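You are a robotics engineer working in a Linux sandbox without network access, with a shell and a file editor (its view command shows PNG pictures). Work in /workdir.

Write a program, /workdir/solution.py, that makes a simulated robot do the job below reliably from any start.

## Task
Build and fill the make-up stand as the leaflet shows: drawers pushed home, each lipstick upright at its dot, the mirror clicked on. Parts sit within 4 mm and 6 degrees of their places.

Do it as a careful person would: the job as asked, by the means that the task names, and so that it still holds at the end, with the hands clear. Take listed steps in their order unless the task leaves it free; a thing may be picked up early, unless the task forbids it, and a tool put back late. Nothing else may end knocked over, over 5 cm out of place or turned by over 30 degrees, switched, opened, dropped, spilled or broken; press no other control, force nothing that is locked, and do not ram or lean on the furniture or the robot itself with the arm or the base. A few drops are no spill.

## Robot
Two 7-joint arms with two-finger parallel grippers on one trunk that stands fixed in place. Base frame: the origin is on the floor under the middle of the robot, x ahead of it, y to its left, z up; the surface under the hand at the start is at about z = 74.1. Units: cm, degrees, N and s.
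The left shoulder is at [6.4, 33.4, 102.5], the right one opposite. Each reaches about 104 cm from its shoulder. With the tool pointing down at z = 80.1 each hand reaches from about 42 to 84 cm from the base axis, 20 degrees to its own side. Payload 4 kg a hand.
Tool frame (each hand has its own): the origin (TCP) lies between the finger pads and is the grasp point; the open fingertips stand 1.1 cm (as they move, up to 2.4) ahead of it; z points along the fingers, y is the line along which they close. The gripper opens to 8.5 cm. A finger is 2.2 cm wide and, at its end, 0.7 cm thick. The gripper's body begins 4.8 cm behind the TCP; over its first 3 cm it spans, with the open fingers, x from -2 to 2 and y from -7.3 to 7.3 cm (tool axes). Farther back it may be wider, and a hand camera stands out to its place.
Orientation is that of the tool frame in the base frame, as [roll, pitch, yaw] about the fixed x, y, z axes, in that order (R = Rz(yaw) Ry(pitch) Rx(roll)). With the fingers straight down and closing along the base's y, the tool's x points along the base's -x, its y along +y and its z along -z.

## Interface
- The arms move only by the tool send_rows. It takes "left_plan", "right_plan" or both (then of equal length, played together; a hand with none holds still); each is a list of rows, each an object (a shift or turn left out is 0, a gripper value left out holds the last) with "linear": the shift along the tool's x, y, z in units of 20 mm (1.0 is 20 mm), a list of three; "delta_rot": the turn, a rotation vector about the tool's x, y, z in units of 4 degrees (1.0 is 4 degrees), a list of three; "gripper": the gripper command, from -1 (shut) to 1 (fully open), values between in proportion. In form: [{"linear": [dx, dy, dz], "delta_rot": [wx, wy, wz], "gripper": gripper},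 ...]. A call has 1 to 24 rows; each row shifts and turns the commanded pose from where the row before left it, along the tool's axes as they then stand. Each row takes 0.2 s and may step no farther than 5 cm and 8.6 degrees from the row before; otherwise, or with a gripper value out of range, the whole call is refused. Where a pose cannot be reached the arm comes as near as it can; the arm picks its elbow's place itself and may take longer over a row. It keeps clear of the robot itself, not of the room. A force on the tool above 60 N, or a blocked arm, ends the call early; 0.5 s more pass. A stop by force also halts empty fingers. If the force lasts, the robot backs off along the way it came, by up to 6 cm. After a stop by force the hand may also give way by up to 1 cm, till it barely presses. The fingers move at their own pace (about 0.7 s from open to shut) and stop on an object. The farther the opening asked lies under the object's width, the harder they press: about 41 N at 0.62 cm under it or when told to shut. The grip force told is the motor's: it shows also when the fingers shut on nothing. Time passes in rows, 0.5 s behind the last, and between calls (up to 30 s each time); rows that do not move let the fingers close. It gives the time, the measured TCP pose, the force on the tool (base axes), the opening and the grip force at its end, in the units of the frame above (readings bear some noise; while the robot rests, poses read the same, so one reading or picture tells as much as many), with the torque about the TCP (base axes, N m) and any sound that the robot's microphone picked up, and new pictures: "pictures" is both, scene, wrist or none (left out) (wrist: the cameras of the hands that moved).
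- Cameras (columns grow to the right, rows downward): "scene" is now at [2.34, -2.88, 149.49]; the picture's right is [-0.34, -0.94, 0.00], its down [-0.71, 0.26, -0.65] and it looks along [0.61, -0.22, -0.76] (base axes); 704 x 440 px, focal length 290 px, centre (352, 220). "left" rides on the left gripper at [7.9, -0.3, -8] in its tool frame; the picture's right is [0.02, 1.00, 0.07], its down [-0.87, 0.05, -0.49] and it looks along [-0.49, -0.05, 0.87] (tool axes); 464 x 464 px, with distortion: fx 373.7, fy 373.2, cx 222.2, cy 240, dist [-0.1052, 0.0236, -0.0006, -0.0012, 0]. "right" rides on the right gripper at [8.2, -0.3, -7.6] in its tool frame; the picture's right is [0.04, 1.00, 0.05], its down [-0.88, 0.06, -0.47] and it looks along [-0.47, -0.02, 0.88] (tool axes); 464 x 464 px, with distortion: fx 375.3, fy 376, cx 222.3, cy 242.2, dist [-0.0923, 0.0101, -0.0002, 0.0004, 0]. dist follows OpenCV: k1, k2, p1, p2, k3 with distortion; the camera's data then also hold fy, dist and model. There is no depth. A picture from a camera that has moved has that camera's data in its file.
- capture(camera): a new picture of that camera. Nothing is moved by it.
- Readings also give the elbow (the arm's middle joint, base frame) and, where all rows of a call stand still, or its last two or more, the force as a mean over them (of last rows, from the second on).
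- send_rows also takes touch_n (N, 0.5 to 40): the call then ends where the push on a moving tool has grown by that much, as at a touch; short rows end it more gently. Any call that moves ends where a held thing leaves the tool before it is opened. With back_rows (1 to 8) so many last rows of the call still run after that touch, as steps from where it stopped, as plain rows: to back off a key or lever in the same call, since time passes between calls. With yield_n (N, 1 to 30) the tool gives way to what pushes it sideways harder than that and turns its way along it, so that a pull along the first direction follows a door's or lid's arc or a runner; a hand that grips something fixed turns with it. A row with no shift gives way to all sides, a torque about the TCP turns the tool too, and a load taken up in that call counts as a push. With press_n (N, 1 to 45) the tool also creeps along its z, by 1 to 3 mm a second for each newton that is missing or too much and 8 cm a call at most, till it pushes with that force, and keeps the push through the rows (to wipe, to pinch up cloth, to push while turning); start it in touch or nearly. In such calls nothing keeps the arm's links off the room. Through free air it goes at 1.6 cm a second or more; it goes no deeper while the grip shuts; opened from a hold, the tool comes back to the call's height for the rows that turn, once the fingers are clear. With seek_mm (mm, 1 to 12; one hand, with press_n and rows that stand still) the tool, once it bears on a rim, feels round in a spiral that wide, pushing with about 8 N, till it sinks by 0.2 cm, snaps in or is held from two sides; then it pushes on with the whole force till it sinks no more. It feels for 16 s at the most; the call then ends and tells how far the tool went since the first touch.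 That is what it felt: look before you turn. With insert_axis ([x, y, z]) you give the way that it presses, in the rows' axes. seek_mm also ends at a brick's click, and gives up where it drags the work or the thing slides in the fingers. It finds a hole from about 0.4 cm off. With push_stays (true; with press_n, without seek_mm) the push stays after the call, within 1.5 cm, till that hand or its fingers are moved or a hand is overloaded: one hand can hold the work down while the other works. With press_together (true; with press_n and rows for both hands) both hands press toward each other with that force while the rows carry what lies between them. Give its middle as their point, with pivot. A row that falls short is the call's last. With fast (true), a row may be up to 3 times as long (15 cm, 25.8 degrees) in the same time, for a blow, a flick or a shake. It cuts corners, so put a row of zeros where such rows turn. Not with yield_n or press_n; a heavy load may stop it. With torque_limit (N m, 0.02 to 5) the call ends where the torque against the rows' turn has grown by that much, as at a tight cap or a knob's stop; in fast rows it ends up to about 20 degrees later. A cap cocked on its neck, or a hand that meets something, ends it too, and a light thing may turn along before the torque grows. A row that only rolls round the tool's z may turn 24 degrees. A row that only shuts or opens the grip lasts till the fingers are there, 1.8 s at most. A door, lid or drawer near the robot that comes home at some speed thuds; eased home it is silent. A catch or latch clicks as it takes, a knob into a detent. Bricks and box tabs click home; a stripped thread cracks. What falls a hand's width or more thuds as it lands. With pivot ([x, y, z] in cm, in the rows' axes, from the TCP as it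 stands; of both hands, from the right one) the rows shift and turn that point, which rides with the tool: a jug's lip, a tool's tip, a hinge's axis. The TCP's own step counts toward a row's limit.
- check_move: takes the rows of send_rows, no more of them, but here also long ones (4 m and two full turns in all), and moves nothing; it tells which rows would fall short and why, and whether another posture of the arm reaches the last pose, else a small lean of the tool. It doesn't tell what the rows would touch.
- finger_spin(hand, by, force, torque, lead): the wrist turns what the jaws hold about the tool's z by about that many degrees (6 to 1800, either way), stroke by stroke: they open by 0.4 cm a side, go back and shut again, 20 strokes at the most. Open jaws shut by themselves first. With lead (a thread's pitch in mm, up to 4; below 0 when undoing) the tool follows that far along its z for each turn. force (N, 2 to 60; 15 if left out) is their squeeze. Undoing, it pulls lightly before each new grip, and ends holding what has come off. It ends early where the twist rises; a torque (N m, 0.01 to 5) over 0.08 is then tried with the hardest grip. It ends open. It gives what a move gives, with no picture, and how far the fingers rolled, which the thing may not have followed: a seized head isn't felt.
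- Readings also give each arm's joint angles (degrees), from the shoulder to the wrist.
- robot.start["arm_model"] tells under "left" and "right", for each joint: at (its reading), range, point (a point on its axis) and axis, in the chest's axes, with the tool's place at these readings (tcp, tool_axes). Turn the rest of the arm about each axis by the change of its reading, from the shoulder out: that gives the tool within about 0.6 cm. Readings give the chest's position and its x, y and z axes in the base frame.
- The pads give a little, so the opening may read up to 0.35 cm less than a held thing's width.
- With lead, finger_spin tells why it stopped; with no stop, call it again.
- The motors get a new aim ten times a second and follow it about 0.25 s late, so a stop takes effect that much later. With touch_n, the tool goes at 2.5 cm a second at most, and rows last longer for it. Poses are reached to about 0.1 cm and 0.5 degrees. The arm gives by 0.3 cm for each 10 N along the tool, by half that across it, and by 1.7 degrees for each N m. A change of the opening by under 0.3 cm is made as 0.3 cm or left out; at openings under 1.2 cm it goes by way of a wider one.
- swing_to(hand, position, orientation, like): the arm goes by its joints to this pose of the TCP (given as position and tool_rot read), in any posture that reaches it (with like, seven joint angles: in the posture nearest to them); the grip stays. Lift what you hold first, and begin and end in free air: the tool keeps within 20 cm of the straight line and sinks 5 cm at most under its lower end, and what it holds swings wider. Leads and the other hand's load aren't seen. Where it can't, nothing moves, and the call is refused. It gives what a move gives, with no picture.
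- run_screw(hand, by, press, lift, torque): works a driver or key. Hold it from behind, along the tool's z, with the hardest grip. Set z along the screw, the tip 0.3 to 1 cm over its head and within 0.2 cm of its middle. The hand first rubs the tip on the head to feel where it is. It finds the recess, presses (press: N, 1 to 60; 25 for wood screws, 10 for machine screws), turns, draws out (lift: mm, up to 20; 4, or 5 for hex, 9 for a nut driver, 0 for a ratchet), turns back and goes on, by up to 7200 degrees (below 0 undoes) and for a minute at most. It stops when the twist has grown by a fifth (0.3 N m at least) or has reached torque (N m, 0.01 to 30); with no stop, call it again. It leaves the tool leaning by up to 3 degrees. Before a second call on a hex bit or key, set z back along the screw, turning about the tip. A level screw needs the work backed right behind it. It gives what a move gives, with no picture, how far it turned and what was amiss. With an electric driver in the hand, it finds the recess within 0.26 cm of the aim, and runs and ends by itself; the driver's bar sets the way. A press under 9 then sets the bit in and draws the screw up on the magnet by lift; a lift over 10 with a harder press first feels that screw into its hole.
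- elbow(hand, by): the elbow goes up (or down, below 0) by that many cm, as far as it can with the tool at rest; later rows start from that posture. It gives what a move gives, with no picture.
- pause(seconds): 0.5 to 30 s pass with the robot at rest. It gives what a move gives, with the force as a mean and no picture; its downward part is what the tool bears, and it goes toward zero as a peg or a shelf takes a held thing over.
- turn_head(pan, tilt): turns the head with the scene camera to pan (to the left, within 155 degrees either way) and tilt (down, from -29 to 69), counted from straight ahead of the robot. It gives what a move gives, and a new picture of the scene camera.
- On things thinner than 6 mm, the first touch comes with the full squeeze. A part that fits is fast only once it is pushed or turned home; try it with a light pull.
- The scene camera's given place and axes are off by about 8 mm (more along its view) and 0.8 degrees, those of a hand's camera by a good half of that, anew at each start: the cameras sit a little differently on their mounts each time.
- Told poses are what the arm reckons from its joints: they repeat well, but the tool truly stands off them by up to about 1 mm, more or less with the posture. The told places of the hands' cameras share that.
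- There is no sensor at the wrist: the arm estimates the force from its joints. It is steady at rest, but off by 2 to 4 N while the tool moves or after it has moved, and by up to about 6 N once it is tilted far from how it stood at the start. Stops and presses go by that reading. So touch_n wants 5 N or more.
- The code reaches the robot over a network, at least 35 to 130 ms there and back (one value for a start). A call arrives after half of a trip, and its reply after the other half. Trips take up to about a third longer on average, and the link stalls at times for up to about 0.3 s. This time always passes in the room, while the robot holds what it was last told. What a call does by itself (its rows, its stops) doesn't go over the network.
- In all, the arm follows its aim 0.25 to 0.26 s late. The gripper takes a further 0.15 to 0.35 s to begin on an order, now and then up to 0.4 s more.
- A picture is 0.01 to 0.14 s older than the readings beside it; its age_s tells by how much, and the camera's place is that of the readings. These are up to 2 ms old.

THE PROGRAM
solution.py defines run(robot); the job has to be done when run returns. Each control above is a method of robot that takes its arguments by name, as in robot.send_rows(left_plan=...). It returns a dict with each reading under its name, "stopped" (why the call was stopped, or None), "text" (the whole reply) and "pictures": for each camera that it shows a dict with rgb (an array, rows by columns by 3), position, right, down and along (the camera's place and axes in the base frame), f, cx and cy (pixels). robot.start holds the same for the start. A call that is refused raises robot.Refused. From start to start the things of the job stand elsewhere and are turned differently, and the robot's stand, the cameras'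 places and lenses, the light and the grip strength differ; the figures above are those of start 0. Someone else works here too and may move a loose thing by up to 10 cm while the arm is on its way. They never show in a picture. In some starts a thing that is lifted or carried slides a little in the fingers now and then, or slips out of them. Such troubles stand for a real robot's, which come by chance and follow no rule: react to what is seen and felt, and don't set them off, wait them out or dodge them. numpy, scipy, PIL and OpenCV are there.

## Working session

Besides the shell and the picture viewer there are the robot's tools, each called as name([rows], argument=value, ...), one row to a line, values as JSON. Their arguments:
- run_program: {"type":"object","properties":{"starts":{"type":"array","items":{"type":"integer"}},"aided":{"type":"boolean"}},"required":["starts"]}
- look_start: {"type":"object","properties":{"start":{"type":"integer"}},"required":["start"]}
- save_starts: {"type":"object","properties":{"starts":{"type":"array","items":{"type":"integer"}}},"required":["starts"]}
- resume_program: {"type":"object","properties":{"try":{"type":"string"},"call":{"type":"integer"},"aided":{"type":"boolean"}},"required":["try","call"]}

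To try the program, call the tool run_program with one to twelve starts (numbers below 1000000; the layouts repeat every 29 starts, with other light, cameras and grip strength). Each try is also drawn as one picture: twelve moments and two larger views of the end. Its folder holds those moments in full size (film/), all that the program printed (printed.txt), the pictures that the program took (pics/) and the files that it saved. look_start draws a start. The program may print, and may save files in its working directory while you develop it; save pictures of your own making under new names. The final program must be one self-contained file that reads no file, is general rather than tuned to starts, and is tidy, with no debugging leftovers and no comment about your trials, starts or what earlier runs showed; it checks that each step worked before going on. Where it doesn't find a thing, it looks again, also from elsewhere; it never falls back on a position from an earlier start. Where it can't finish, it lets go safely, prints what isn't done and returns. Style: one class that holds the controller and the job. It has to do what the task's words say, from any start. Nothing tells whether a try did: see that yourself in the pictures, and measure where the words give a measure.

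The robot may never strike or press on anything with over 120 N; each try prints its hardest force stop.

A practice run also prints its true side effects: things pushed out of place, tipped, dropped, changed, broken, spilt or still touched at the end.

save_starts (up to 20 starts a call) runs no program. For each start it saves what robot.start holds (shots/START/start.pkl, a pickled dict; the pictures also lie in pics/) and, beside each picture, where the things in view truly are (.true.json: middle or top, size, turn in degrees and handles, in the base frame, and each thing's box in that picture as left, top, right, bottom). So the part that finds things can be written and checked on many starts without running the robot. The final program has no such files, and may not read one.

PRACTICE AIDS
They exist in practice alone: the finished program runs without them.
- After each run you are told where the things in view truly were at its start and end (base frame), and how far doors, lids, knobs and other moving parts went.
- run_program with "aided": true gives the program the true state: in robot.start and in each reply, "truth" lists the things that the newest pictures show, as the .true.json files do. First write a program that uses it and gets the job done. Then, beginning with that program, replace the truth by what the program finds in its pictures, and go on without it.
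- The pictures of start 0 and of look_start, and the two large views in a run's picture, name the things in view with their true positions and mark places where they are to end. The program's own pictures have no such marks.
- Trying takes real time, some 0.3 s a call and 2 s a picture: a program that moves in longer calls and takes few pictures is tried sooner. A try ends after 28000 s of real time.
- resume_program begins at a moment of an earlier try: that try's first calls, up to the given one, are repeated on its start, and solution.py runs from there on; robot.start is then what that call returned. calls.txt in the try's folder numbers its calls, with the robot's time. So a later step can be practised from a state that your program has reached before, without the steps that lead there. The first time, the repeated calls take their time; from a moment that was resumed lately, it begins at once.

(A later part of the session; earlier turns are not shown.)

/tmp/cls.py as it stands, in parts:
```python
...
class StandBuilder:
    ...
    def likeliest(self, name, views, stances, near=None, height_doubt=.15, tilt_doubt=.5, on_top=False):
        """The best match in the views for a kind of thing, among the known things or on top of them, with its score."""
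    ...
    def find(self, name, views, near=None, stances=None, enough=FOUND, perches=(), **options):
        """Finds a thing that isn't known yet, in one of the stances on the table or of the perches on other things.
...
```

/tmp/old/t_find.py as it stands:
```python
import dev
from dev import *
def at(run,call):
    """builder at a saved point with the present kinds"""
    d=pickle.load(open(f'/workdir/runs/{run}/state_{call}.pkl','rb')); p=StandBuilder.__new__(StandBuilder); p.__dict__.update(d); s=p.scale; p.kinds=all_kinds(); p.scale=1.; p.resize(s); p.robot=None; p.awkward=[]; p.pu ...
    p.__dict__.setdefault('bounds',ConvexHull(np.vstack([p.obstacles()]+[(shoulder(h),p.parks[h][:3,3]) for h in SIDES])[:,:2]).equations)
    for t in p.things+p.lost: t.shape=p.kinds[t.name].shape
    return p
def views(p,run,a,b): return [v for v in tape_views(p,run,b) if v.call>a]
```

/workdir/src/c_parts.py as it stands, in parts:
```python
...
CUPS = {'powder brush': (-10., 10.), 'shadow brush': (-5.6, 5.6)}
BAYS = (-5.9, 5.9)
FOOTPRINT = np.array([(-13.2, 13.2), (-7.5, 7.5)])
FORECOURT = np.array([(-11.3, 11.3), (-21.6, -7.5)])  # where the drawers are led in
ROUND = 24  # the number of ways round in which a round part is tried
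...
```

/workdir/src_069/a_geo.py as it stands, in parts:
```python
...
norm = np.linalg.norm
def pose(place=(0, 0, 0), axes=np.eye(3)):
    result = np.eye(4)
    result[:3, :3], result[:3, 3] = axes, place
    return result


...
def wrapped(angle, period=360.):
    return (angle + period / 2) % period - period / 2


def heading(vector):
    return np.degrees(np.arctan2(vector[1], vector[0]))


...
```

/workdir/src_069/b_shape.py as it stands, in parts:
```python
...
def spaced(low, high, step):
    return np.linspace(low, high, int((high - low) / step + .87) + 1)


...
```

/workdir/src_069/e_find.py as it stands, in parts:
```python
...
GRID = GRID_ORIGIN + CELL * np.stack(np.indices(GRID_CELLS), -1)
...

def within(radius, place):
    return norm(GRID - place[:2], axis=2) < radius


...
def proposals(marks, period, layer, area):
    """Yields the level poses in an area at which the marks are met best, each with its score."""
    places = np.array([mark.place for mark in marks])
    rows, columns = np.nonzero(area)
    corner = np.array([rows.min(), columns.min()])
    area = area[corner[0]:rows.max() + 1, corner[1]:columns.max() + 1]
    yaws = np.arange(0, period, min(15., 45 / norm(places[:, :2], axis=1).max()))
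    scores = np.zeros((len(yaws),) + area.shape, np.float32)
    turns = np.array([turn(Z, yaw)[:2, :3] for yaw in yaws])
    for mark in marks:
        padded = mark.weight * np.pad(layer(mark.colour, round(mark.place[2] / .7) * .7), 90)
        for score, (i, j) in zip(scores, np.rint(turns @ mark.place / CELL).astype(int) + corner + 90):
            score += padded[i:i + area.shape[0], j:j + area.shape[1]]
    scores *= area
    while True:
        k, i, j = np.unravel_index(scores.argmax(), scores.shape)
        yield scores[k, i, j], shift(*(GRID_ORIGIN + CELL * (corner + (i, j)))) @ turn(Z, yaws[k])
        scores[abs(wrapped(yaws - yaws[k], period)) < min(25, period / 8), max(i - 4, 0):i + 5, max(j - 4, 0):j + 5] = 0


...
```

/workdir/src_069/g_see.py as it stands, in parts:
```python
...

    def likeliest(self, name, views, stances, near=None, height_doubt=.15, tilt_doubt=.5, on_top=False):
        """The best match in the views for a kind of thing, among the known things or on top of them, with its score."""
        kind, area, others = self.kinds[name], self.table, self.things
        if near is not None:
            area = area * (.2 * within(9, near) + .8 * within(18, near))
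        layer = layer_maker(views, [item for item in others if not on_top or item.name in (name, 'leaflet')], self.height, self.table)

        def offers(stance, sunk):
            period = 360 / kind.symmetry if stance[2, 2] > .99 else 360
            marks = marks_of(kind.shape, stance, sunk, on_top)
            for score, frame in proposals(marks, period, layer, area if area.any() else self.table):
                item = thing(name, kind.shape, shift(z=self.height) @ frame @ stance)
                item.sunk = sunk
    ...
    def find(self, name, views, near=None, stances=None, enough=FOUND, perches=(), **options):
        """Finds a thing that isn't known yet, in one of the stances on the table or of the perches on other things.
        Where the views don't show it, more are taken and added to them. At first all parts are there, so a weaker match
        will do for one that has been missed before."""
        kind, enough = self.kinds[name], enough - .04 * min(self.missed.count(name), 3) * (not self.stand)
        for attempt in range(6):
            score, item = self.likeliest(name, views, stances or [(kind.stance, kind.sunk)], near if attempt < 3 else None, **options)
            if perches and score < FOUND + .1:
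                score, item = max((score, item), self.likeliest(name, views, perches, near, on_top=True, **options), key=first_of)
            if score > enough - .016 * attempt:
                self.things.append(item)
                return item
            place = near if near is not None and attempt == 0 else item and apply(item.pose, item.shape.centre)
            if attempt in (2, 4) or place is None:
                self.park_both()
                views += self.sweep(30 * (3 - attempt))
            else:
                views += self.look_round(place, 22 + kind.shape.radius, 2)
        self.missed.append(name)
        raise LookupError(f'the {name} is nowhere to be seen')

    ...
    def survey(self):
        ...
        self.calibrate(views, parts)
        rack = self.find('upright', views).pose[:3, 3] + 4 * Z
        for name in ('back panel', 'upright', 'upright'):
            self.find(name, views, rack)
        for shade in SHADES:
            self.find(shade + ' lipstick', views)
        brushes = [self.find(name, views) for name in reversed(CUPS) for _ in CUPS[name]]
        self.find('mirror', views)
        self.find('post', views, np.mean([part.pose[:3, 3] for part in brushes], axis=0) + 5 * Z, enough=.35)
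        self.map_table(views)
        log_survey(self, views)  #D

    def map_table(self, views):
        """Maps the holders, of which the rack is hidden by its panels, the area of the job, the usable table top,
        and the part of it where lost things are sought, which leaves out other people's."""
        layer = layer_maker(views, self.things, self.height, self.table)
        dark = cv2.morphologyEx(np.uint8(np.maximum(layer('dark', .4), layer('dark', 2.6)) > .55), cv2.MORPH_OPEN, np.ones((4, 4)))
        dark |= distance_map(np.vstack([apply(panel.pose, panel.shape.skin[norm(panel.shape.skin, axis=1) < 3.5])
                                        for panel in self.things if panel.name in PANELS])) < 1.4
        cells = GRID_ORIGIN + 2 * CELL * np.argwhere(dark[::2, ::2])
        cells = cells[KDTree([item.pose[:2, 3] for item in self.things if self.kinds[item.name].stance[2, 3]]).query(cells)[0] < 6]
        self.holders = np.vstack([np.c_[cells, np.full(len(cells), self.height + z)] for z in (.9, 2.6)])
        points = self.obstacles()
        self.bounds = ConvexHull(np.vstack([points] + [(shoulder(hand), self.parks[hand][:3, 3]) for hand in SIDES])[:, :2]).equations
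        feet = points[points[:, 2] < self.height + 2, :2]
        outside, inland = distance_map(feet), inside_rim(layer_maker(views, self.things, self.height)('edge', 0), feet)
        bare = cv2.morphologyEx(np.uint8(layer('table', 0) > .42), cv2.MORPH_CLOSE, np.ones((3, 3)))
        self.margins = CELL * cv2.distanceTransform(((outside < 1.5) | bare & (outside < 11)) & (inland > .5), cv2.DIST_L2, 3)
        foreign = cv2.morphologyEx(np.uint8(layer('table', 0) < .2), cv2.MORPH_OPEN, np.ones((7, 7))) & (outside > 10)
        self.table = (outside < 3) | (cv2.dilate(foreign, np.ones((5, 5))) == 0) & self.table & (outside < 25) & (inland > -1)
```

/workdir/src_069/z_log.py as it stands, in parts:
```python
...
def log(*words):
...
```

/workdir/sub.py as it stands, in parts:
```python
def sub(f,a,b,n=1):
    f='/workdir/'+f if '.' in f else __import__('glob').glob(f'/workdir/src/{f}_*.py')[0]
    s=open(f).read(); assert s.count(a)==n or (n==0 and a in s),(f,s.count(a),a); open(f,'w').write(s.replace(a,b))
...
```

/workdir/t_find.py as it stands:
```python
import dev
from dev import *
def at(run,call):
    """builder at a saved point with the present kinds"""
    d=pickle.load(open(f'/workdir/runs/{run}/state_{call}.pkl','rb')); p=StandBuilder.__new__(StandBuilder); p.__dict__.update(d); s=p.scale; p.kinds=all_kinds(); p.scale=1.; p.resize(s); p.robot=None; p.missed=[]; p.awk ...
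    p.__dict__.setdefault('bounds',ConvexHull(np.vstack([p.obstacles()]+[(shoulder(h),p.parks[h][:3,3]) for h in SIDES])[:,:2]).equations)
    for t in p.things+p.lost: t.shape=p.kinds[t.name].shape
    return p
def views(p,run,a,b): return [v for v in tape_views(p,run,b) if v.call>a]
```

View /workdir/v/a.jpg

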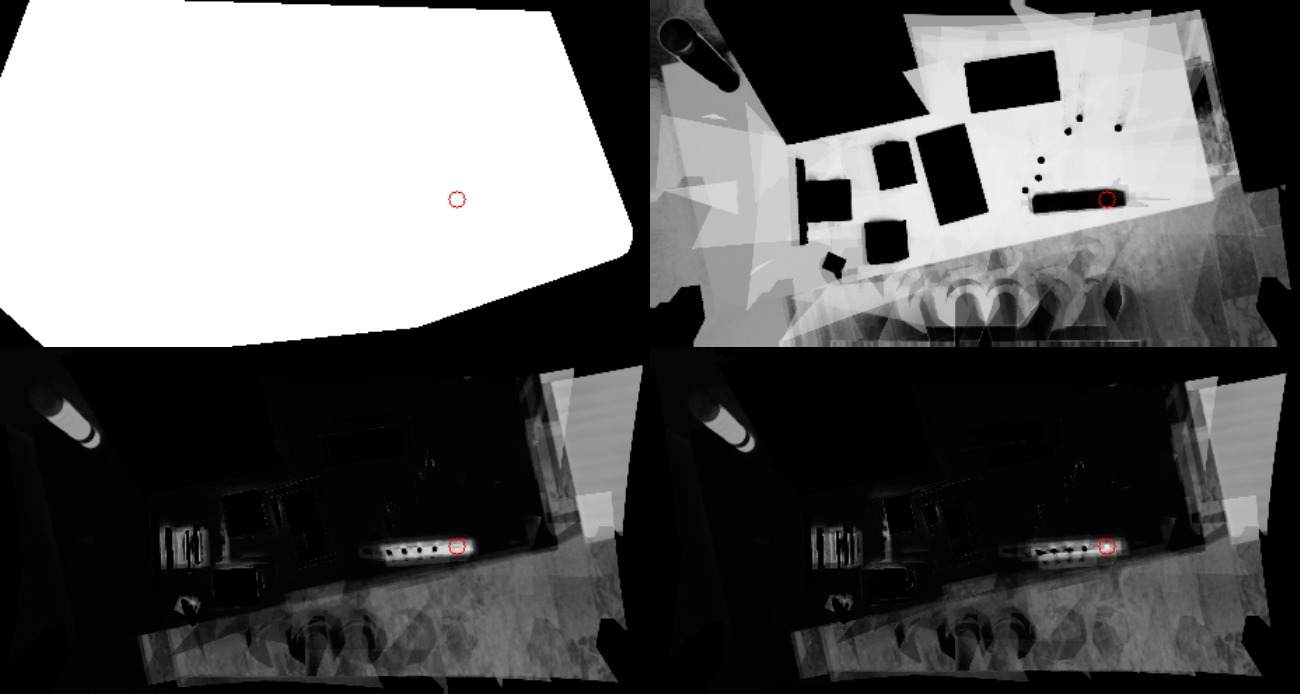

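```bash
cd /workdir && cat sub.py; grep -n "within(" src/*.py | cut -c1-170; cat > e37.py <<'E'
from sub import *
sub('c',"BAYS = (-5.9, 5.9)\n","BAYS = (-5.9, 5.9)\nHOLDER_HOLES = np.array([0, 4.5, 9, 13.5, 20])  # in which the brushes and the post come\n")
sub('e',"""def within(radius, place):
    return norm(GRID - place[:2], axis=2) < radius""","""def within(radius, places):
    return np.any([norm(GRID - place[:2], axis=2) < radius for place in np.atleast_2d(places)], axis=0)""")
sub('e',"""    scores *= area
    while True:
""","""    scores = scores * area - (area == 0)
    while scores.max() > -1:
""")
sub('e',"max(j - 4, 0):j + 5] = 0","max(j - 4, 0):j + 5] = -1")
sub('g',"near=None, height_doubt=.15,","near=None, radius=18, height_doubt=.15,")
sub('g',"(.2 * within(9, near) + .8 * within(18, near))","(.2 * within(radius / 2, near) + .8 * within(radius, near))")
sub('g',"place = near if near is not None and attempt == 0 else","place = np.atleast_2d(near).mean(0) if near is not None and attempt == 0 else")
sub('g',"""        self.find('post', views, np.mean([part.pose[:3, 3] for part in brushes], axis=0) + 5 * Z, enough=.35)
""","""        self.find('post', views, self.free_holes(brushes) + 5 * Z, enough=.3, radius=.5)
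""")
sub('g',"""    def map_table(self, views):""",'''    def free_holes(self, brushes):
        """The one or two places where their holder may have its fifth hole, going by how the brushes are spaced."""
        feet, options = np.array([brush.pose[:3, 3] for brush in brushes]), []
        along = np.linalg.svd((feet - feet.mean(0)) * [1, 1, 0])[2][0]
        for way, hole in itertools.product((along, -along), HOLDER_HOLES):
            taken = self.scale * (HOLDER_HOLES[HOLDER_HOLES != hole] - hole)
            options.append((np.ptp(np.sort(feet @ way) - taken), feet.mean(0) - taken.mean() * way))
        return np.array([place for misfit, place in options if misfit < min(options, key=first_of)[0] + .8])

    def map_table(self, views):''')
E
python e37.py; cat > t_post9.py <<'E'
from t_find import *
import time
for run in sys.argv[1:]:
    c=min(int(f.split('_')[-1][:-4]) for f in glob.glob(f'runs/{run}/state_*.pkl'))
    p=at(run,c); first=[int(l.split()[0]) for l in open(f'runs/{run}/log.txt') if 'likeliest post' in l][0]
    V=views(p,run,0,first); old=[t for t in p.things if t.name=='post'][0]
    p.things=[t for t in p.things if t.name!='post']; k=p.kinds['post']; t0=time.time()
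    dev.log=lambda *a:0
    H=p.free_holes([t for t in p.things if 'brush' in t.name]); s,t=p.likeliest('post',V,[(k.stance,k.sunk)],H,radius=.5)
    print(run,len(H),round(s,2),(t.pose[:3,3]-old.pose[:3,3]).round(2),round(wrapped(heading(t.pose[:3,0])-heading(old.pose[:3,0]),90)),round(time.time()-t0,1))
E
python t_post9.py 069_start195 061_start144 062_start144 $(ls runs | grep '^06[58]_')
```

```text
def sub(f,a,b,n=1):
    f='/workdir/'+f if '.' in f else __import__('glob').glob(f'/workdir/src/{f}_*.py')[0]
    s=open(f).read(); assert s.count(a)==n or (n==0 and a in s),(f,s.count(a),a); open(f,'w').write(s.replace(a,b))
def redef(f,name,text):
    """replace a function or method by name"""
    import re,glob
    f=glob.glob(f'/workdir/src/{f}_*.py')[0]; L=open(f).read().split('\n')
    i=[k for k,l in enumerate(L) if re.match(r'( {4})?def '+name+r'\(',l)]; assert len(i)==1,(name,i); i=i[0]
    ind=len(L[i])-len(L[i].lstrip()); j=i+1
    while j<len(L) and (not L[j].strip() or len(L[j])-len(L[j].lstrip())>ind): j+=1
    while not L[j-1].strip(): j-=1
    new=text.strip('\n').split('\n') if text.strip() else []
    if not new:
        while j<len(L) and not L[j].strip(): j+=1
    open(f,'w').write('\n'.join(L[:i]+new+L[j:]))
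src/e_find.py:27:def within(radius, place):
src/g_see.py:105:            area = area * (.2 * within(9, near) + .8 * within(18, near))
src/g_see.py:202:        self.table &= within(REACH, shoulder('left')) | within(REACH, shoulder('right'))
069_start195 2 0.46 [ -30.17 -106.35    0.06] 22 1.3
061_start144 2 0.49 [ 0.95 -4.66 -0.01] -8 1.1
062_start144 2 0.5 [ 0.   -0.05  0.  ] 0 1.1
065_start160 1 0.57 [ 0.11  0.01 -0.01] -11 0.5
065_start161 2 0.5 [ 0.01 -0.07 -0.02] 0 1.0
065_start163 1 0.54 [-0.   -0.02 -0.  ] 1 0.5
065_start164 2 0.59 [ 0.01 -0.01 -0.02] -5 0.5
065_start165 1 0.55 [-0.02 -0.08 -0.01] 11 0.5
065_start167 2 0.52 [ 0.03 -0.02 -0.  ] -3 0.9
065_start168 1 0.47 [ 0.   -0.02  0.03] 0 0.7
065_start169 2 0.48 [ 0.02  0.   -0.08] -14 1.0
068_start170 1 0.47 [ 0.02 -0.01 -0.  ] 0 0.7
068_start171 2 0.47 [-0.01  0.01 -0.  ] 0 1.0
068_start172 1 0.51 [ 0.05 -0.01  0.01] 9 0.7
068_start173 2 0.58 [ 0.03 -0.04  0.08] 0 0.5
068_start174 1 0.45 [ 0.11  0.08 -0.06] -19 0.7
068_start175 1 0.53 [0.   0.05 0.03] -4 0.7
068_start176 2 0.53 [0.02 0.01 0.04] 0 0.5
068_start177 1 0.58 [-0.01  0.07 -0.07] 16 0.5
```

```bash
cd /workdir && cat src/f_move.py; cat src/a_geo.py | sed -n '/def shoulder/,$p'
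```

```text
# ---------------------------------------------------------------- the controller and the job

ATTEMPTS = 9  # at each step
WIDE_OPEN = 8.5
TALLEST = 13.  # of the parts
STAND_OFF = 7.  # from how far back the hand closes in on a part
HOVER = 3.5  # how high above its seat a part is measured; it may hang lower in the fingers than is known
IN_STAND = np.array([.15, .15, .15, 2, 2, 2])  # how far a pose may be off: three shifts and three turns
ARM_ERROR = np.array([.06, .06, .06, .1, .1, .1])
HANDOVER = 22.  # what passing a part from hand to hand costs, against strained joints and tight gaps
DRAWN_OUT, ON_LEDGE, AT_MOUTH = 14.4, 13.2, 12.1  # how far from home a drawer is clear of the base, the deck and the uprights
NUDGE = 6.  # how far a thing is pushed that cannot be gripped where it lies
RELEASES = (3., 5.)  # how far from home a drawer may be let go
LEDGES = (.5, 1.4, 3., 5.45, 7.3, 8.1, 10.1)  # the heights of the things on which a part may come to lie
FOUND = .43  # edge support times colour match from which a thing counts as seen
SURE = .5  # edge support from which a measurement counts
GAZES = np.array([turn(Z, bearing) @ turn(X, -90 - dip) @ turn(Z, roll)  # ways for a camera to face
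                  for bearing in range(0, 360, 20) for dip in (25, 40, 57, 75) for roll in range(0, 360, 30)])


class StandBuilder:
    def __init__(self, robot):
        self.robot, self.state = robot, robot.start
        self.troubles = RuntimeError, LookupError, ValueError, AttributeError, robot.Refused
        self.aims = {hand: self.tool(hand) for hand in SIDES}
        self.mounts = {hand: Record(pose=pose(), told=inverse(self.tool(hand)) @ told_camera(robot.start['pictures'][hand]))
                       for hand in SIDES}
        self.parks = {hand: shift(44, 44 * side, 108) @ FINGERS_DOWN for hand, side in SIDES.items()}
        self.kinds = all_kinds()
        self.scale, self.height = 1., 74.  # of the kit and of the table; both are measured in the survey
        self.things = []  # all that has been found
        self.stand = []  # the parts that sit in their places
        self.holders = np.zeros((0, 3))  # points on the dark rack, block and plate that the parts come in
        self.places = []
        self.pushes = []  # the poses of the shut fingers on a drawer's knob
        self.table = self.margins = None  # maps of the table top, and of how far each cell lies within its usable part
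        self.bounds = np.zeros((1, 3))  # the edges of the area that the robot and the job take up
        self.awkward = []  # hands, each with a pose that it could not get to
        self.lost = []  # things that have to be found again
        self.missed = []  # the names of things that were sought in vain
        self.heard, self.dots_read = '', False
        self.base = self.way = self.plan = None

    # ------------------------------------------------------------ moving

    def tool(self, hand):
        axes = Rotation.from_euler('xyz', self.state[hand + '_tool_rot'], degrees=True).as_matrix()
        return pose(self.state[hand + '_position'], axes)

    def opening(self, hand):
        return self.state[hand + '_opening']

    def joints(self, hand):
        return np.array(self.state[hand + '_joint angles'])

    def held(self, hand):
        return [item for item in self.things if item.hand == hand]

    def where(self, item):
        return self.tool(item.hand) @ item.pose if item.hand else item.pose

    def play(self, paths, opening=None, **options):
        """Leads hands through lists of poses; tells whether they were stopped as the options ask."""
        count, plans = max(map(len, paths.values())), {}
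        grip = {} if opening is None else {'gripper': float(np.clip(2 * opening / WIDE_OPEN - 1, -1, 1))}
        for hand, path in paths.items():
            path = [self.aims[hand]] + path + path[-1:] * (count - len(path))
            plans[hand + '_plan'], self.aims[hand] = rows_through(path, **grip), path[-1]
        for first in range(0, count, 24):
            self.state = self.robot.send_rows(**{key: rows[first:first + 24] for key, rows in plans.items()}, **options)
            self.heard += str(self.state.get('heard', ''))
            if self.state['stopped'] or any(apart(path[:first + 24][-1], self.tool(hand))[0] > 4 for hand, path in paths.items()):
                break
        log_play(self, paths, opening, options)  #D
        for hand in paths:
            distance, angle = apart(self.aims[hand], self.tool(hand))
            if self.state['stopped'] or 'press_n' in options or distance > .6 or angle > 2.5:
                self.aims[hand] = self.tool(hand)
        if self.state['stopped'] and (not options or 'left the tool' in self.state['stopped']):
            raise RuntimeError(self.state['stopped'].split(';')[0])
        return bool(self.state['stopped'])

    def move(self, hand, *stops, step=2., **options):
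        """Short straight moves that end at rest."""
        return self.play({hand: straight([self.aims[hand], *stops], step) + [stops[-1]]}, **options)

    def set_opening(self, hand, opening):
        self.play({hand: [self.aims[hand]] * 2}, opening)

    def obstacles(self, without=()):
        """Points on all that stands on the table; a panel in the rack leans aside for a finger, so it counts as thinner."""
        clouds = [self.holders]
        for item in excluding(self.things, without):
            give = .33 * (item.name in PANELS) * len(excluding([item], self.stand)) * (item.shape.high < 1)
            clouds += [] if item.hand else [apply(item.pose, item.shape.skin - item.shape.normals * give)]
        return np.vstack(clouds)

    def hand_points(self, hand):
        """Points on a hand and on what it holds."""
        return np.vstack([apply(self.tool(hand), hand_shape(round(self.opening(hand), 1), True).skin)]
                         + [apply(self.where(item), item.shape.skin) for item in self.held(hand)])

    def clearance(self, body, frames, points, enough):
        """The least distance of a shape, at any of the poses, from the points and from the table.
        Until all parts are found, they may stand anywhere on it."""
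        centres = np.array([apply(frame, body.centre) for frame in frames])
        reach, floor = body.radius + enough, self.height + TALLEST * (not self.stand)
        points = points[((points > centres.min(0) - reach) & (points < centres.max(0) + reach)).all(1)]
        return min(min(gap_to(body, frame, points, enough), apply(frame, body.corners)[..., 2].min() - floor) for frame in frames)

    def room(self, hand, tool, points, enough=3.):
        """The clearance of a hand as it is now, with what it holds, at a tool pose."""
        load = [(hand_shape(round(self.opening(hand), 1)), tool)] + [(item.shape, tool @ item.pose) for item in self.held(hand)]
        return min(self.clearance(body, [frame], points, enough) for body, frame in load)

    def arm_gap(self, hand, tools):
        """How near an arm and its load come to the other arm and its load, or to crossing it, at any of the tool poses."""
        def balls(side, poses):
            loads = [np.c_[apply(tool @ item.pose, spread_out(item.shape.corners.reshape(-1, 3), 10)), np.ones(10)]
                     for item in self.held(side) for tool in poses]
            return np.vstack([arm_balls(side, poses)] + loads)

        other = self.tool(OTHER[hand])
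        return min(ball_gap(balls(hand, tools), balls(OTHER[hand], [other])), *SIDES[hand] * (wrists(tools) - wrists(other))[:, 1])

    def overreach(self, tools):
        """How far each tool pose takes hand or wrist out to where there may be a wall or, low down, somebody's things."""
        points = np.array([np.asarray(tools)[:, :3, 3], wrists(tools)])
        beyond = (points[..., :2] @ self.bounds[:, :2].T + self.bounds[:, 2]).max(2)
        return (beyond - np.interp(points[..., 2] - self.height, (22, 30), (3, 10))).max(0, initial=0)

    def strain(self, hand, tools, spare=2.):
        """A cost for each tool pose: for joints near their limits, a spinning wrist, overreach and a wrist that comes near
        the other shoulder; infinite out of reach."""
        margin = ease(hand, tools)
        spin = abs(posture(hand, tools)[:, 6] - self.joints(hand)[6])
        costs = .02 * np.maximum(28 - margin, 0) ** 2 + .02 * spin + .25 * self.overreach(tools) ** 2
        costs += 3 * np.maximum(23 - norm(wrists(tools) - shoulder(OTHER[hand]), axis=1), 0)
        costs += sum(40 * np.exp(-norm((tools - tool) * [2, 2, 2, .1], axis=(1, 2)) ** 2) for side, tool in self.awkward if side == hand)
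        return np.where((margin > spare) & (wrists(tools)[:, 0] > 18), costs, np.inf)

    def plan_travel(self, hand, goal, shunning, feasible=lambda path: True):
        """The lowest feasible way to a pose that keeps clear of everything on the table and, if shunning, of the other arm."""
        start, points, best = self.aims[hand], self.obstacles(), (48 if goal is self.parks[hand] else 30, None)
        if shunning:
            points = np.vstack([points, self.hand_points(OTHER[hand])])
        rooms = np.array([self.room(hand, end, points) for end in (start, goal)])
        climbs = (0, .5, 1) if self.held(hand) else (1, .5, 0)  # the share of the height that is gained at once
        for back, rise, lean, climb in itertools.product((0, 9), (0, 3, 6, 10, 15, 21, 28), (0, 25), climbs):
            first, last = (drawn_in(hand, end @ shift(z=-back)) if back else end for end in (start, goal))
            level = min(max(first[2, 3], last[2, 3]) + rise, self.height + 38)
            stops = [shift(z=share * max(level - end[2, 3], 0)) @ end for end, share in ((first, climb), (last, 1))]
            stops = [drawn_in(hand, pose(stop[:3, 3], (turn(Y, -lean) @ stop)[:3, :3])) for stop in stops]
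            path = route(hand, self.joints(hand), [start, first, stops[0]], [stops[1], last, goal]) + [goal]
            fault = drawbacks = max(-ease(hand, path).min(), 0) + max(self.overreach(path).max() - self.overreach([start, goal]).max(), 0)
            if shunning:
                fault = drawbacks = drawbacks + max(min(self.arm_gap(hand, [start, goal]), 0) - self.arm_gap(hand, path), 0)
            for tool in straight([start] + path, 2.3):
                if fault < best[0]:
                    ways = norm(tool[:3, 3] - [start[:3, 3], goal[:3, 3]], axis=1)
                    wanted, sag = min(2.5, *(rooms - .4 + .1 * ways)), min(1.5, *.15 * ways) * len(self.held(hand))
                    fault = max(fault, drawbacks + 20 * (wanted - self.room(hand, shift(z=-sag) @ tool, points)))
            if fault < best[0] and feasible(path):
                best = fault, path
            if best[0] <= 2 + back:
                break
        log('travel fault', hand, best[0], *(['ease', ease(hand, best[1]).min(), posture(hand, best[1])[ease(hand, best[1]).argmin()].round(), ease(hand, best[1]).argmin(), len(best[1]), 'over', self.overreach(best[1]).max()] if best[1] else []), start, goal) if best[0] > 2 else None  #D
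        if not best[1] or rooms[1] < .1:
            raise RuntimeError(f'there is no free way for the {hand} arm')
        return best[1]

    def cross(self, hand, goal, later, yielding):
        """Takes a hand to a pose stretch by stretch, with the elbow kept up, as the plan supposes."""
        def feasible(poses):
            rows = rows_through([self.aims[hand]] + poses[::-1 - len(poses) // 24][::-1])
            return 'fall short' not in self.robot.check_move(**{hand + '_plan': rows})['text']

        shunning, flipped = yielding or self.held(OTHER[hand]), self.joints(hand)[5] < 0
        path = self.plan_travel(hand, goal, shunning)
        if not shunning and self.arm_gap(hand, path + list(later)) < 5:
            self.park(OTHER[hand])
        if not feasible(path):
            log('TANGLED', hand, self.joints(hand), goal)  #D
            if not shunning:
                self.park(OTHER[hand])
            path = self.plan_travel(hand, goal, shunning, feasible)
        for stretch in np.array_split(np.array(path), 1 + len(path) // 12):
            laboured = self.held(hand) and norm((stretch[:, :3, 3] - shoulder(hand))[:, :2], axis=1).max() > 80
            self.move(hand, *stretch, step=1. if laboured else 4.7)
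            distance, angle = apart(self.tool(hand), stretch[-1])
            if not flipped and abs(posture(hand, stretch)[-1] - self.joints(hand))[3:].max() > 30:
                log('ELBOW', hand, self.joints(hand).round(), posture(hand, stretch)[-1].round())  #D
                self.state = self.robot.elbow(hand=hand, by=20)
            if distance > .8 or angle > 2.5 or self.joints(hand)[5] < 0 and not flipped:
                log('ASTRAY', hand, distance, angle, self.joints(hand).round(), goal)  #D
                raise RuntimeError(f'the {hand} arm did not follow its way')
        if distance > .25:
            self.aims[hand] = self.tool(hand)

    def travel(self, hand, goal, later=(), yielding=False):
        """Moves through free air; unless this arm is yielding, the other makes way for it and for the poses that come later."""
        if self.joints(hand)[5] < 0:  # a flipped wrist is bent back high above the table
            log('UNFLIP', hand, self.joints(hand).round())  #D
            self.cross(hand, tool_in_posture(hand, np.r_[0, 10, 0, 110, self.joints(hand)[4:] * [1, 0, 1] - 30 * Y]), (), yielding)
            self.play({hand: swept(hand, self.joints(hand), np.r_[self.joints(hand)[:5], 35, self.joints(hand)[6]])})
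        self.awkward.append((hand, goal))  # until the hand is there
        self.cross(hand, goal, later, yielding)
        self.awkward.pop()

    def park(self, hand):
        """Takes an arm out of the way, and unwinds its shoulder if that has turned round."""
        if apart(self.tool(hand), self.parks[hand])[0] > 2:
            self.travel(hand, self.parks[hand], yielding=True)
        if abs(self.joints(hand)[0]) > 100:
            log('UNWIND', hand, self.joints(hand))  #D
            with contextlib.suppress(self.robot.Refused):
                self.state = self.robot.swing_to(hand=hand, position=self.state[hand + '_position'],
                                                 orientation=self.state[hand + '_tool_rot'],
                                                 like=posture(hand, [self.tool(hand)])[0].tolist())
                self.aims[hand] = self.tool(hand)
            log('UNWOUND', hand, self.joints(hand), self.tool(hand), self.state['text'][:300])  #D

    def park_both(self):
        hands = sorted(SIDES, key=lambda side: len(self.held(side)))
        with contextlib.suppress(RuntimeError):  # the other arm may have to go first
            self.park(hands[0])
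        for hand in hands[::-1]:
            self.park(hand)
def shoulder(hand):
    return np.array([6., 33. * SIDES[hand], 102.5])


def wrists(tools):
    return np.asarray(tools)[..., :3, :] @ [0, 0, -WRIST_TO_TCP, 1]


def arm_links(hand, tools, swivel=0.):
    """Upper arm, forearm and elbow axis for an array of tool poses, with the elbow swivelled from straight up."""
    reach = wrists(tools) - shoulder(hand)
    length = np.clip(norm(reach, axis=1, keepdims=True), 15, UPPER_ARM + FOREARM - 1e-3)
    ahead = unit(reach)
    across = unit(np.cross(Z, ahead))
    up = np.cos(np.radians(swivel)) * np.cross(ahead, across) + np.sin(np.radians(swivel)) * across
    along = (UPPER_ARM ** 2 - FOREARM ** 2 + length ** 2) / (2 * length)
    upper = along * ahead + np.sqrt(UPPER_ARM ** 2 - along ** 2) * up
    return upper, length * ahead - upper, np.cross(up, ahead)


def posture(hand, tools, swivel=0.):
    """Joint angles for an array of tool poses."""
    tools = np.asarray(tools)
    *links, hinge = arm_links(hand, tools, swivel)
    upper, lower = (np.stack([np.cross(hinge, link), hinge, link], axis=2) for link in map(unit, links))
    wrist = lower.transpose(0, 2, 1) @ tools[:, :3, :3] * [-1, -1, 1]

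    def ball_joint(m):
        return [np.arctan2(m[:, 1, 2], m[:, 0, 2]), np.arccos(np.clip(m[:, 2, 2], -1, 1)),
                np.arctan2(m[:, 2, 1], -m[:, 2, 0])]

    bend = np.arccos(np.clip((upper[:, :, 2] * lower[:, :, 2]).sum(1), -1, 1))
    side = SIDES[hand]
    return np.degrees(ball_joint(upper) + [bend] + ball_joint(wrist)).T * [-side, 1, side, 1, side, 1, side]


def tool_in_posture(hand, joints):
    side = SIDES[hand]
    q = joints * [-side, 1, side, 1, side, 1, side]
    elbow = pose(shoulder(hand)) @ turn(Z, q[0]) @ turn(Y, q[1]) @ turn(Z, q[2]) @ shift(z=UPPER_ARM) @ turn(Y, q[3])
    return elbow @ shift(z=FOREARM) @ turn(Z, q[4]) @ turn(Y, q[5]) @ turn(Z, q[6] + 180) @ shift(z=WRIST_TO_TCP)


def arm_balls(hand, tools):
    """Balls (x, y, z, radius) that enclose an arm at each of the tool poses."""
    tools = np.asarray(tools)
    upper, lower, _ = arm_links(hand, tools)
    balls = [((tools @ [x, 0, z, 1])[:, :3], radius)
             for x, z, radius in ((0, -1, 5.5), (0, -7, 7.5), (8, -9.5, 3), (1.5, -15, 7.5), (0, -23, 5.5))]
    balls += [(shoulder(hand) + upper + share * lower, 6) for share in (.25, .5, .75, 1)]
    balls += [(shoulder(hand) + share * upper, 7) for share in (.5, .75, 1)]
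    return np.vstack([np.c_[centres, np.full(len(tools), radius)] for centres, radius in balls])


def ball_gap(first, second):
    return (norm(first[:, None, :3] - second[:, :3], axis=2) - first[:, None, 3] - second[:, 3]).min()


def drawn_in(hand, tool):
    """The tool pose, shifted level toward the shoulder where the arm would be overstretched."""
    reach = wrists(tool) - shoulder(hand)
    excess = norm(reach[:2]) - np.sqrt(max(70.5 ** 2 - reach[2] ** 2, 0))
    return pose(-max(excess, 0) * unit(reach * [1, 1, 0])) @ tool


def ease(hand, tools):
    """Degrees to spare at each tool pose, to the joints' ends, a straight wrist and an upright upper arm; the elbow may stray."""
    q = np.array([posture(hand, tools, swivel) for swivel in (0, -25, 25)]).transpose(2, 0, 1)
    ends = np.minimum(112 - q[5], 166 - abs(q[6])) - [[0], [5], [5]]
    wrist = np.minimum(2 * (q[5] - 8), 170 - abs(q[4]))
    upper_arm = 12 + 2 * q[1, 0] * np.sign(100 - abs(q[0, 0]))
    return np.min([q[3, 0] - 22, 138 - q[3, 0], ends.max(0), wrist.min(0), upper_arm], axis=0)


def rows_through(poses, **more):
    return [{'linear': (step[:3] / 2).tolist(), 'delta_rot': (step[3:] / 4).tolist(), **more}
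            for step in map(difference, poses, poses[1:])]


def straight(stops, step=4.5):
    """Poses in small steps along straight lines through the stops."""
    path = []
    for first, second in zip(stops, stops[1:]):
        change = difference(first, second)
        count = int(np.ceil(max(norm(change[:3]), norm(change[3:]) / 1.8) / step - 1e-3))
        path += [nudged(first, change * (i + 1) / count) for i in range(count)]
    return path


def swept(hand, start, end):
    """Poses in small steps as the joints turn evenly from one posture to another, which keeps them within their limits.
    The wrist stays well bent while the forearm rolls, so that it doesn't flip."""
    def tool_at(share):
        return tool_in_posture(hand, start + share * (end - start) + np.sin(np.pi * share) * bend)

    bend = np.eye(7)[5] * max(55 - (start[5] + end[5]) / 2, 0) * min(abs(end[4] - start[4]) / 90, 1)
    shares = np.linspace(0, 1, 25)
    tools = list(map(tool_at, shares))
    rows = np.cumsum([0] + [max(distance / 4.4, angle / 7.9) for distance, angle in map(apart, tools, tools[1:])])
    return list(map(tool_at, np.interp(np.linspace(0, rows[-1], int(rows[-1]) + 2)[1:], rows, shares)))


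def route(hand, joints, way_out, way_in):
    """Poses straight through the stops of the way out, across by the joints, and straight through those of the way in."""
    def postures(tools):
        usual = posture(hand, tools)
        return usual if joints[5] > 0 else wrapped(usual * [1, 1, 1, 1, 1, -1, 1] + 180 * rolls)

    path, rolls = straight(way_out), np.array([0, 0, 0, 0, 1, 0, 1])
    start = np.unwrap(np.vstack([joints * rolls, postures(way_out[:1] + path)]), period=360, axis=0)[-1]
    end = np.unwrap(postures(way_in[::-1]), period=360, axis=0)[-1]
    return path + swept(hand, start, end) + straight(way_in)
```

```bash
cd /workdir && grep -h "ASTRAY" runs/06*/log.txt | cut -c1-160; for r in 069_start199 069_start183; do grep -B7 -A2 ASTRAY runs/$r/log.txt | cut -c1-150 | head -48; done
```

```text
91 170s ASTRAY left 0.06 0.18 [-19 34 -19 120 34 -11 -8] [61.7 29.44 86.51 -179.7 -40.2 -20.2]
310 461s ASTRAY right 0.09 0.23 [-17 62 -21 64 -150 -18 -10] [87.73 -40.48 82.81 -179.8 40 -178.2]
361 663s ASTRAY right 16.91 5.12 [47 27 -16 88 63 55 90] [52.94 9.92 90.7 -174.9 50.3 -168.7]
91 247s ASTRAY right 0.08 0.24 [22 68 -30 75 52 -26 -65] [63.1 29.95 88.89 -110.3 -33 -9.8]
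268 565s ASTRAY right 21.06 5.82 [7 48 -108 107 91 80 175] [38.5 18.75 91.38 -132.9 9.7 -48.9]
274 577s ASTRAY right 0.18 0.29 [32 34 -20 118 16 -13 26] [40.85 14.19 88.97 159.9 -40.9 94.6]
124 309s ASTRAY left 0.33 0.42 [7 61 -41 90 60 -18 -94] [60.3 -19.74 90.41 113.5 -4.4 16.9]
133 324s ASTRAY left 0.36 0.30 [-3 78 -72 93 -35 -18 -174] [58.7 -20.12 89.97 -114.6 -9.9 -154.4]
208 424s ASTRAY left 0.18 0.31 [50 46 55 110 -50 -9 14] [61.9 18.83 86.89 -179.9 -20 -1.5]
51 154s ASTRAY left 0.02 0.25 [-11 33 -9 120 50 -14 -28] [61.74 29.37 86.53 -179.7 -40 -20.2]
269 465s ASTRAY left 0.13 0.42 [-29 38 -40 117 60 -6 -18] [60.23 19.2 90.01 -179.5 -45 -41.2]
310 545s ASTRAY left 0.14 0.42 [-16 32 -21 118 78 -17 -41] [60.21 19.16 90.09 -179.6 -45 -41.2]
353 627s ASTRAY left 0.11 0.22 [-17 33 -22 117 79 -17 -41] [60.22 19.15 90.08 -179.6 -45 -41.2]
262 438s    . l 2 [86.62 5.72 77.81] err [0.03 0 0] 0.38 F [-0.4 0.2 0.1] open 4.05  
263 441s    . l 7 [86.62 5.74 80.75] err [0.03 0.02 -0.06] 0.38 F [-2.3 1.2 -4.1] open 4.05 {'touch_n': 40} 
264 442s measure deck 0.64 [0 0 0.01 0.07 -0.02 -0.01]
264 443s travel fault left 5.07 ease -5.07 [-1 30 0 118 -101 28 135] 16 18 over 0.00 [86.59 5.72 80.81 -179.9 -45.1 -46.3] [60.23 19.2 90.01 -179.5 -4
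267 456s    . l 42 [71.94 14.93 108.74] err [-0.02 -0.1 -0.11] 0.22 F [-0.6 0.6 -3.9] open 4.05  
268 459s    . l 9 [60.16 19.16 89.91] err [-0.07 -0.04 -0.1] 0.42 F [-2 0.7 -5.7] open 4.05  
268 459s ELBOW left [-38 45 -57 117 -64 -8 111] [-1 30 0 118 -101 28 135]
269 465s ASTRAY left 0.13 0.42 [-29 38 -40 117 60 -6 -18] [60.23 19.2 90.01 -179.5 -45 -41.2]
269 465s MISHAP the left arm did not follow its way work>advance>carry_out>insert>poise>travel>cross
269 465s POINT mishap
--
302 525s travel fault left 5.22 ease -5.22 [-1 30 0 118 -101 28 134] 15 16 over 0.00 [44.27 60.71 107.81 179.8 -0.3 -0.4] [60.21 19.16 90.09 -179.6 -4
304 530s    . r 12 [53.94 -9.13 107.18] err [-0.04 -0.08 0.07] 0.10 F [0.7 -0.2 0.8] open 8.51  
305 532s    . r 11 [52.13 -30.62 106.95] err [-0.07 -0.11 0.01] 0.28 F [0.6 -0.6 0.8] open 8.51  
306 535s    . r 10 [43.98 -44.05 108.04] err [-0.02 -0.05 0.04] 0.36 F [0.1 -0.4 -1] open 8.51  
308 538s    . l 9 [59.47 31.57 106.83] err [0.07 0.02 -0.07] 0.34 F [-0.9 0.1 -3.6] open 4.05  
309 540s    . l 8 [60.34 19.19 90.04] err [0.13 0.03 -0.05] 0.42 F [-3.2 1.7 -4.5] open 4.05  
309 540s ELBOW left [-34 41 -49 117 -14 -3 58] [-1 30 0 118 -101 28 134]
310 545s ASTRAY left 0.14 0.42 [-16 32 -21 118 78 -17 -41] [60.21 19.16 90.09 -179.6 -45 -41.2]
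310 545s MISHAP the left arm did not follow its way work>advance>carry_out>insert>poise>travel>cross
310 545s POINT mishap
--
345 605s travel fault left 5.41 ease -5.41 [-1 30 0 118 -100 28 134] 15 16 over 0.00 [44 60.6 108 180 0 0] [60.22 19.15 90.08 -179.6 -45 -41.2]
347 610s    . r 12 [54.02 -9.14 107.15] err [0.05 -0.06 0.04] 0.20 F [0.9 -0.4 -0.7] open 8.51  
348 613s    . r 11 [52.23 -30.58 106.97] err [0.04 -0.06 0.03] 0.31 F [1.3 -0.8 0.7] open 8.51  
349 616s    . r 10 [43.98 -44.08 108.08] err [-0.02 -0.08 0.08] 0.14 F [0.2 0 0.4] open 8.51  
351 619s    . l 9 [59.34 31.57 107.02] err [0.05 0.04 -0.02] 0.17 F [-1.2 0.6 -5.4] open 4.05  
352 622s    . l 8 [60.3 19.2 90.02] err [0.08 0.05 -0.06] 0.22 F [-1.4 -1.6 -2.7] open 4.05  
352 622s ELBOW left [-34 41 -49 117 -13 -3 57] [-1 30 0 118 -100 28 134]
353 627s ASTRAY left 0.11 0.22 [-17 33 -22 117 79 -17 -41] [60.22 19.15 90.08 -179.6 -45 -41.2]
353 627s MISHAP the left arm did not follow its way work>advance>carry_out>insert>poise>travel>cross
353 627s POINT mishap
46 141s plan upright None
46 142s plan upright None
46 142s CHOSEN upright left [0 0 6.2] -40 11.57 3.20 left [0 0 6.2] -40 4.70 3.20 meet None cost 16.27
47 150s    . l 2 [43.96 43.99 108] err [-0.04 -0.01 0] 0.17 F [-0.3 -1.3 -0.9] open 3.24  
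49 151s    . l 7 [61.69 29.44 107.97] err [-0.05 0.07 -0.03] 0.28 F [-2.4 -1.7 -2.6] open 3.24  
50 152s    . l 6 [61.74 29.39 86.53] err [0 0.02 0] 0.25 F [-0.8 -0.9 -0.5] open 3.24  
50 152s ELBOW left [-40 46 -53 119 -59 -19 93] [-5 32 0 120 -121 18 142]
51 154s ASTRAY left 0.02 0.25 [-11 33 -9 120 50 -14 -28] [61.74 29.37 86.53 -179.7 -40 -20.2]
51 154s MISHAP the left arm did not follow its way work>advance>approach>poise>travel>cross
51 155s POINT mishap
```

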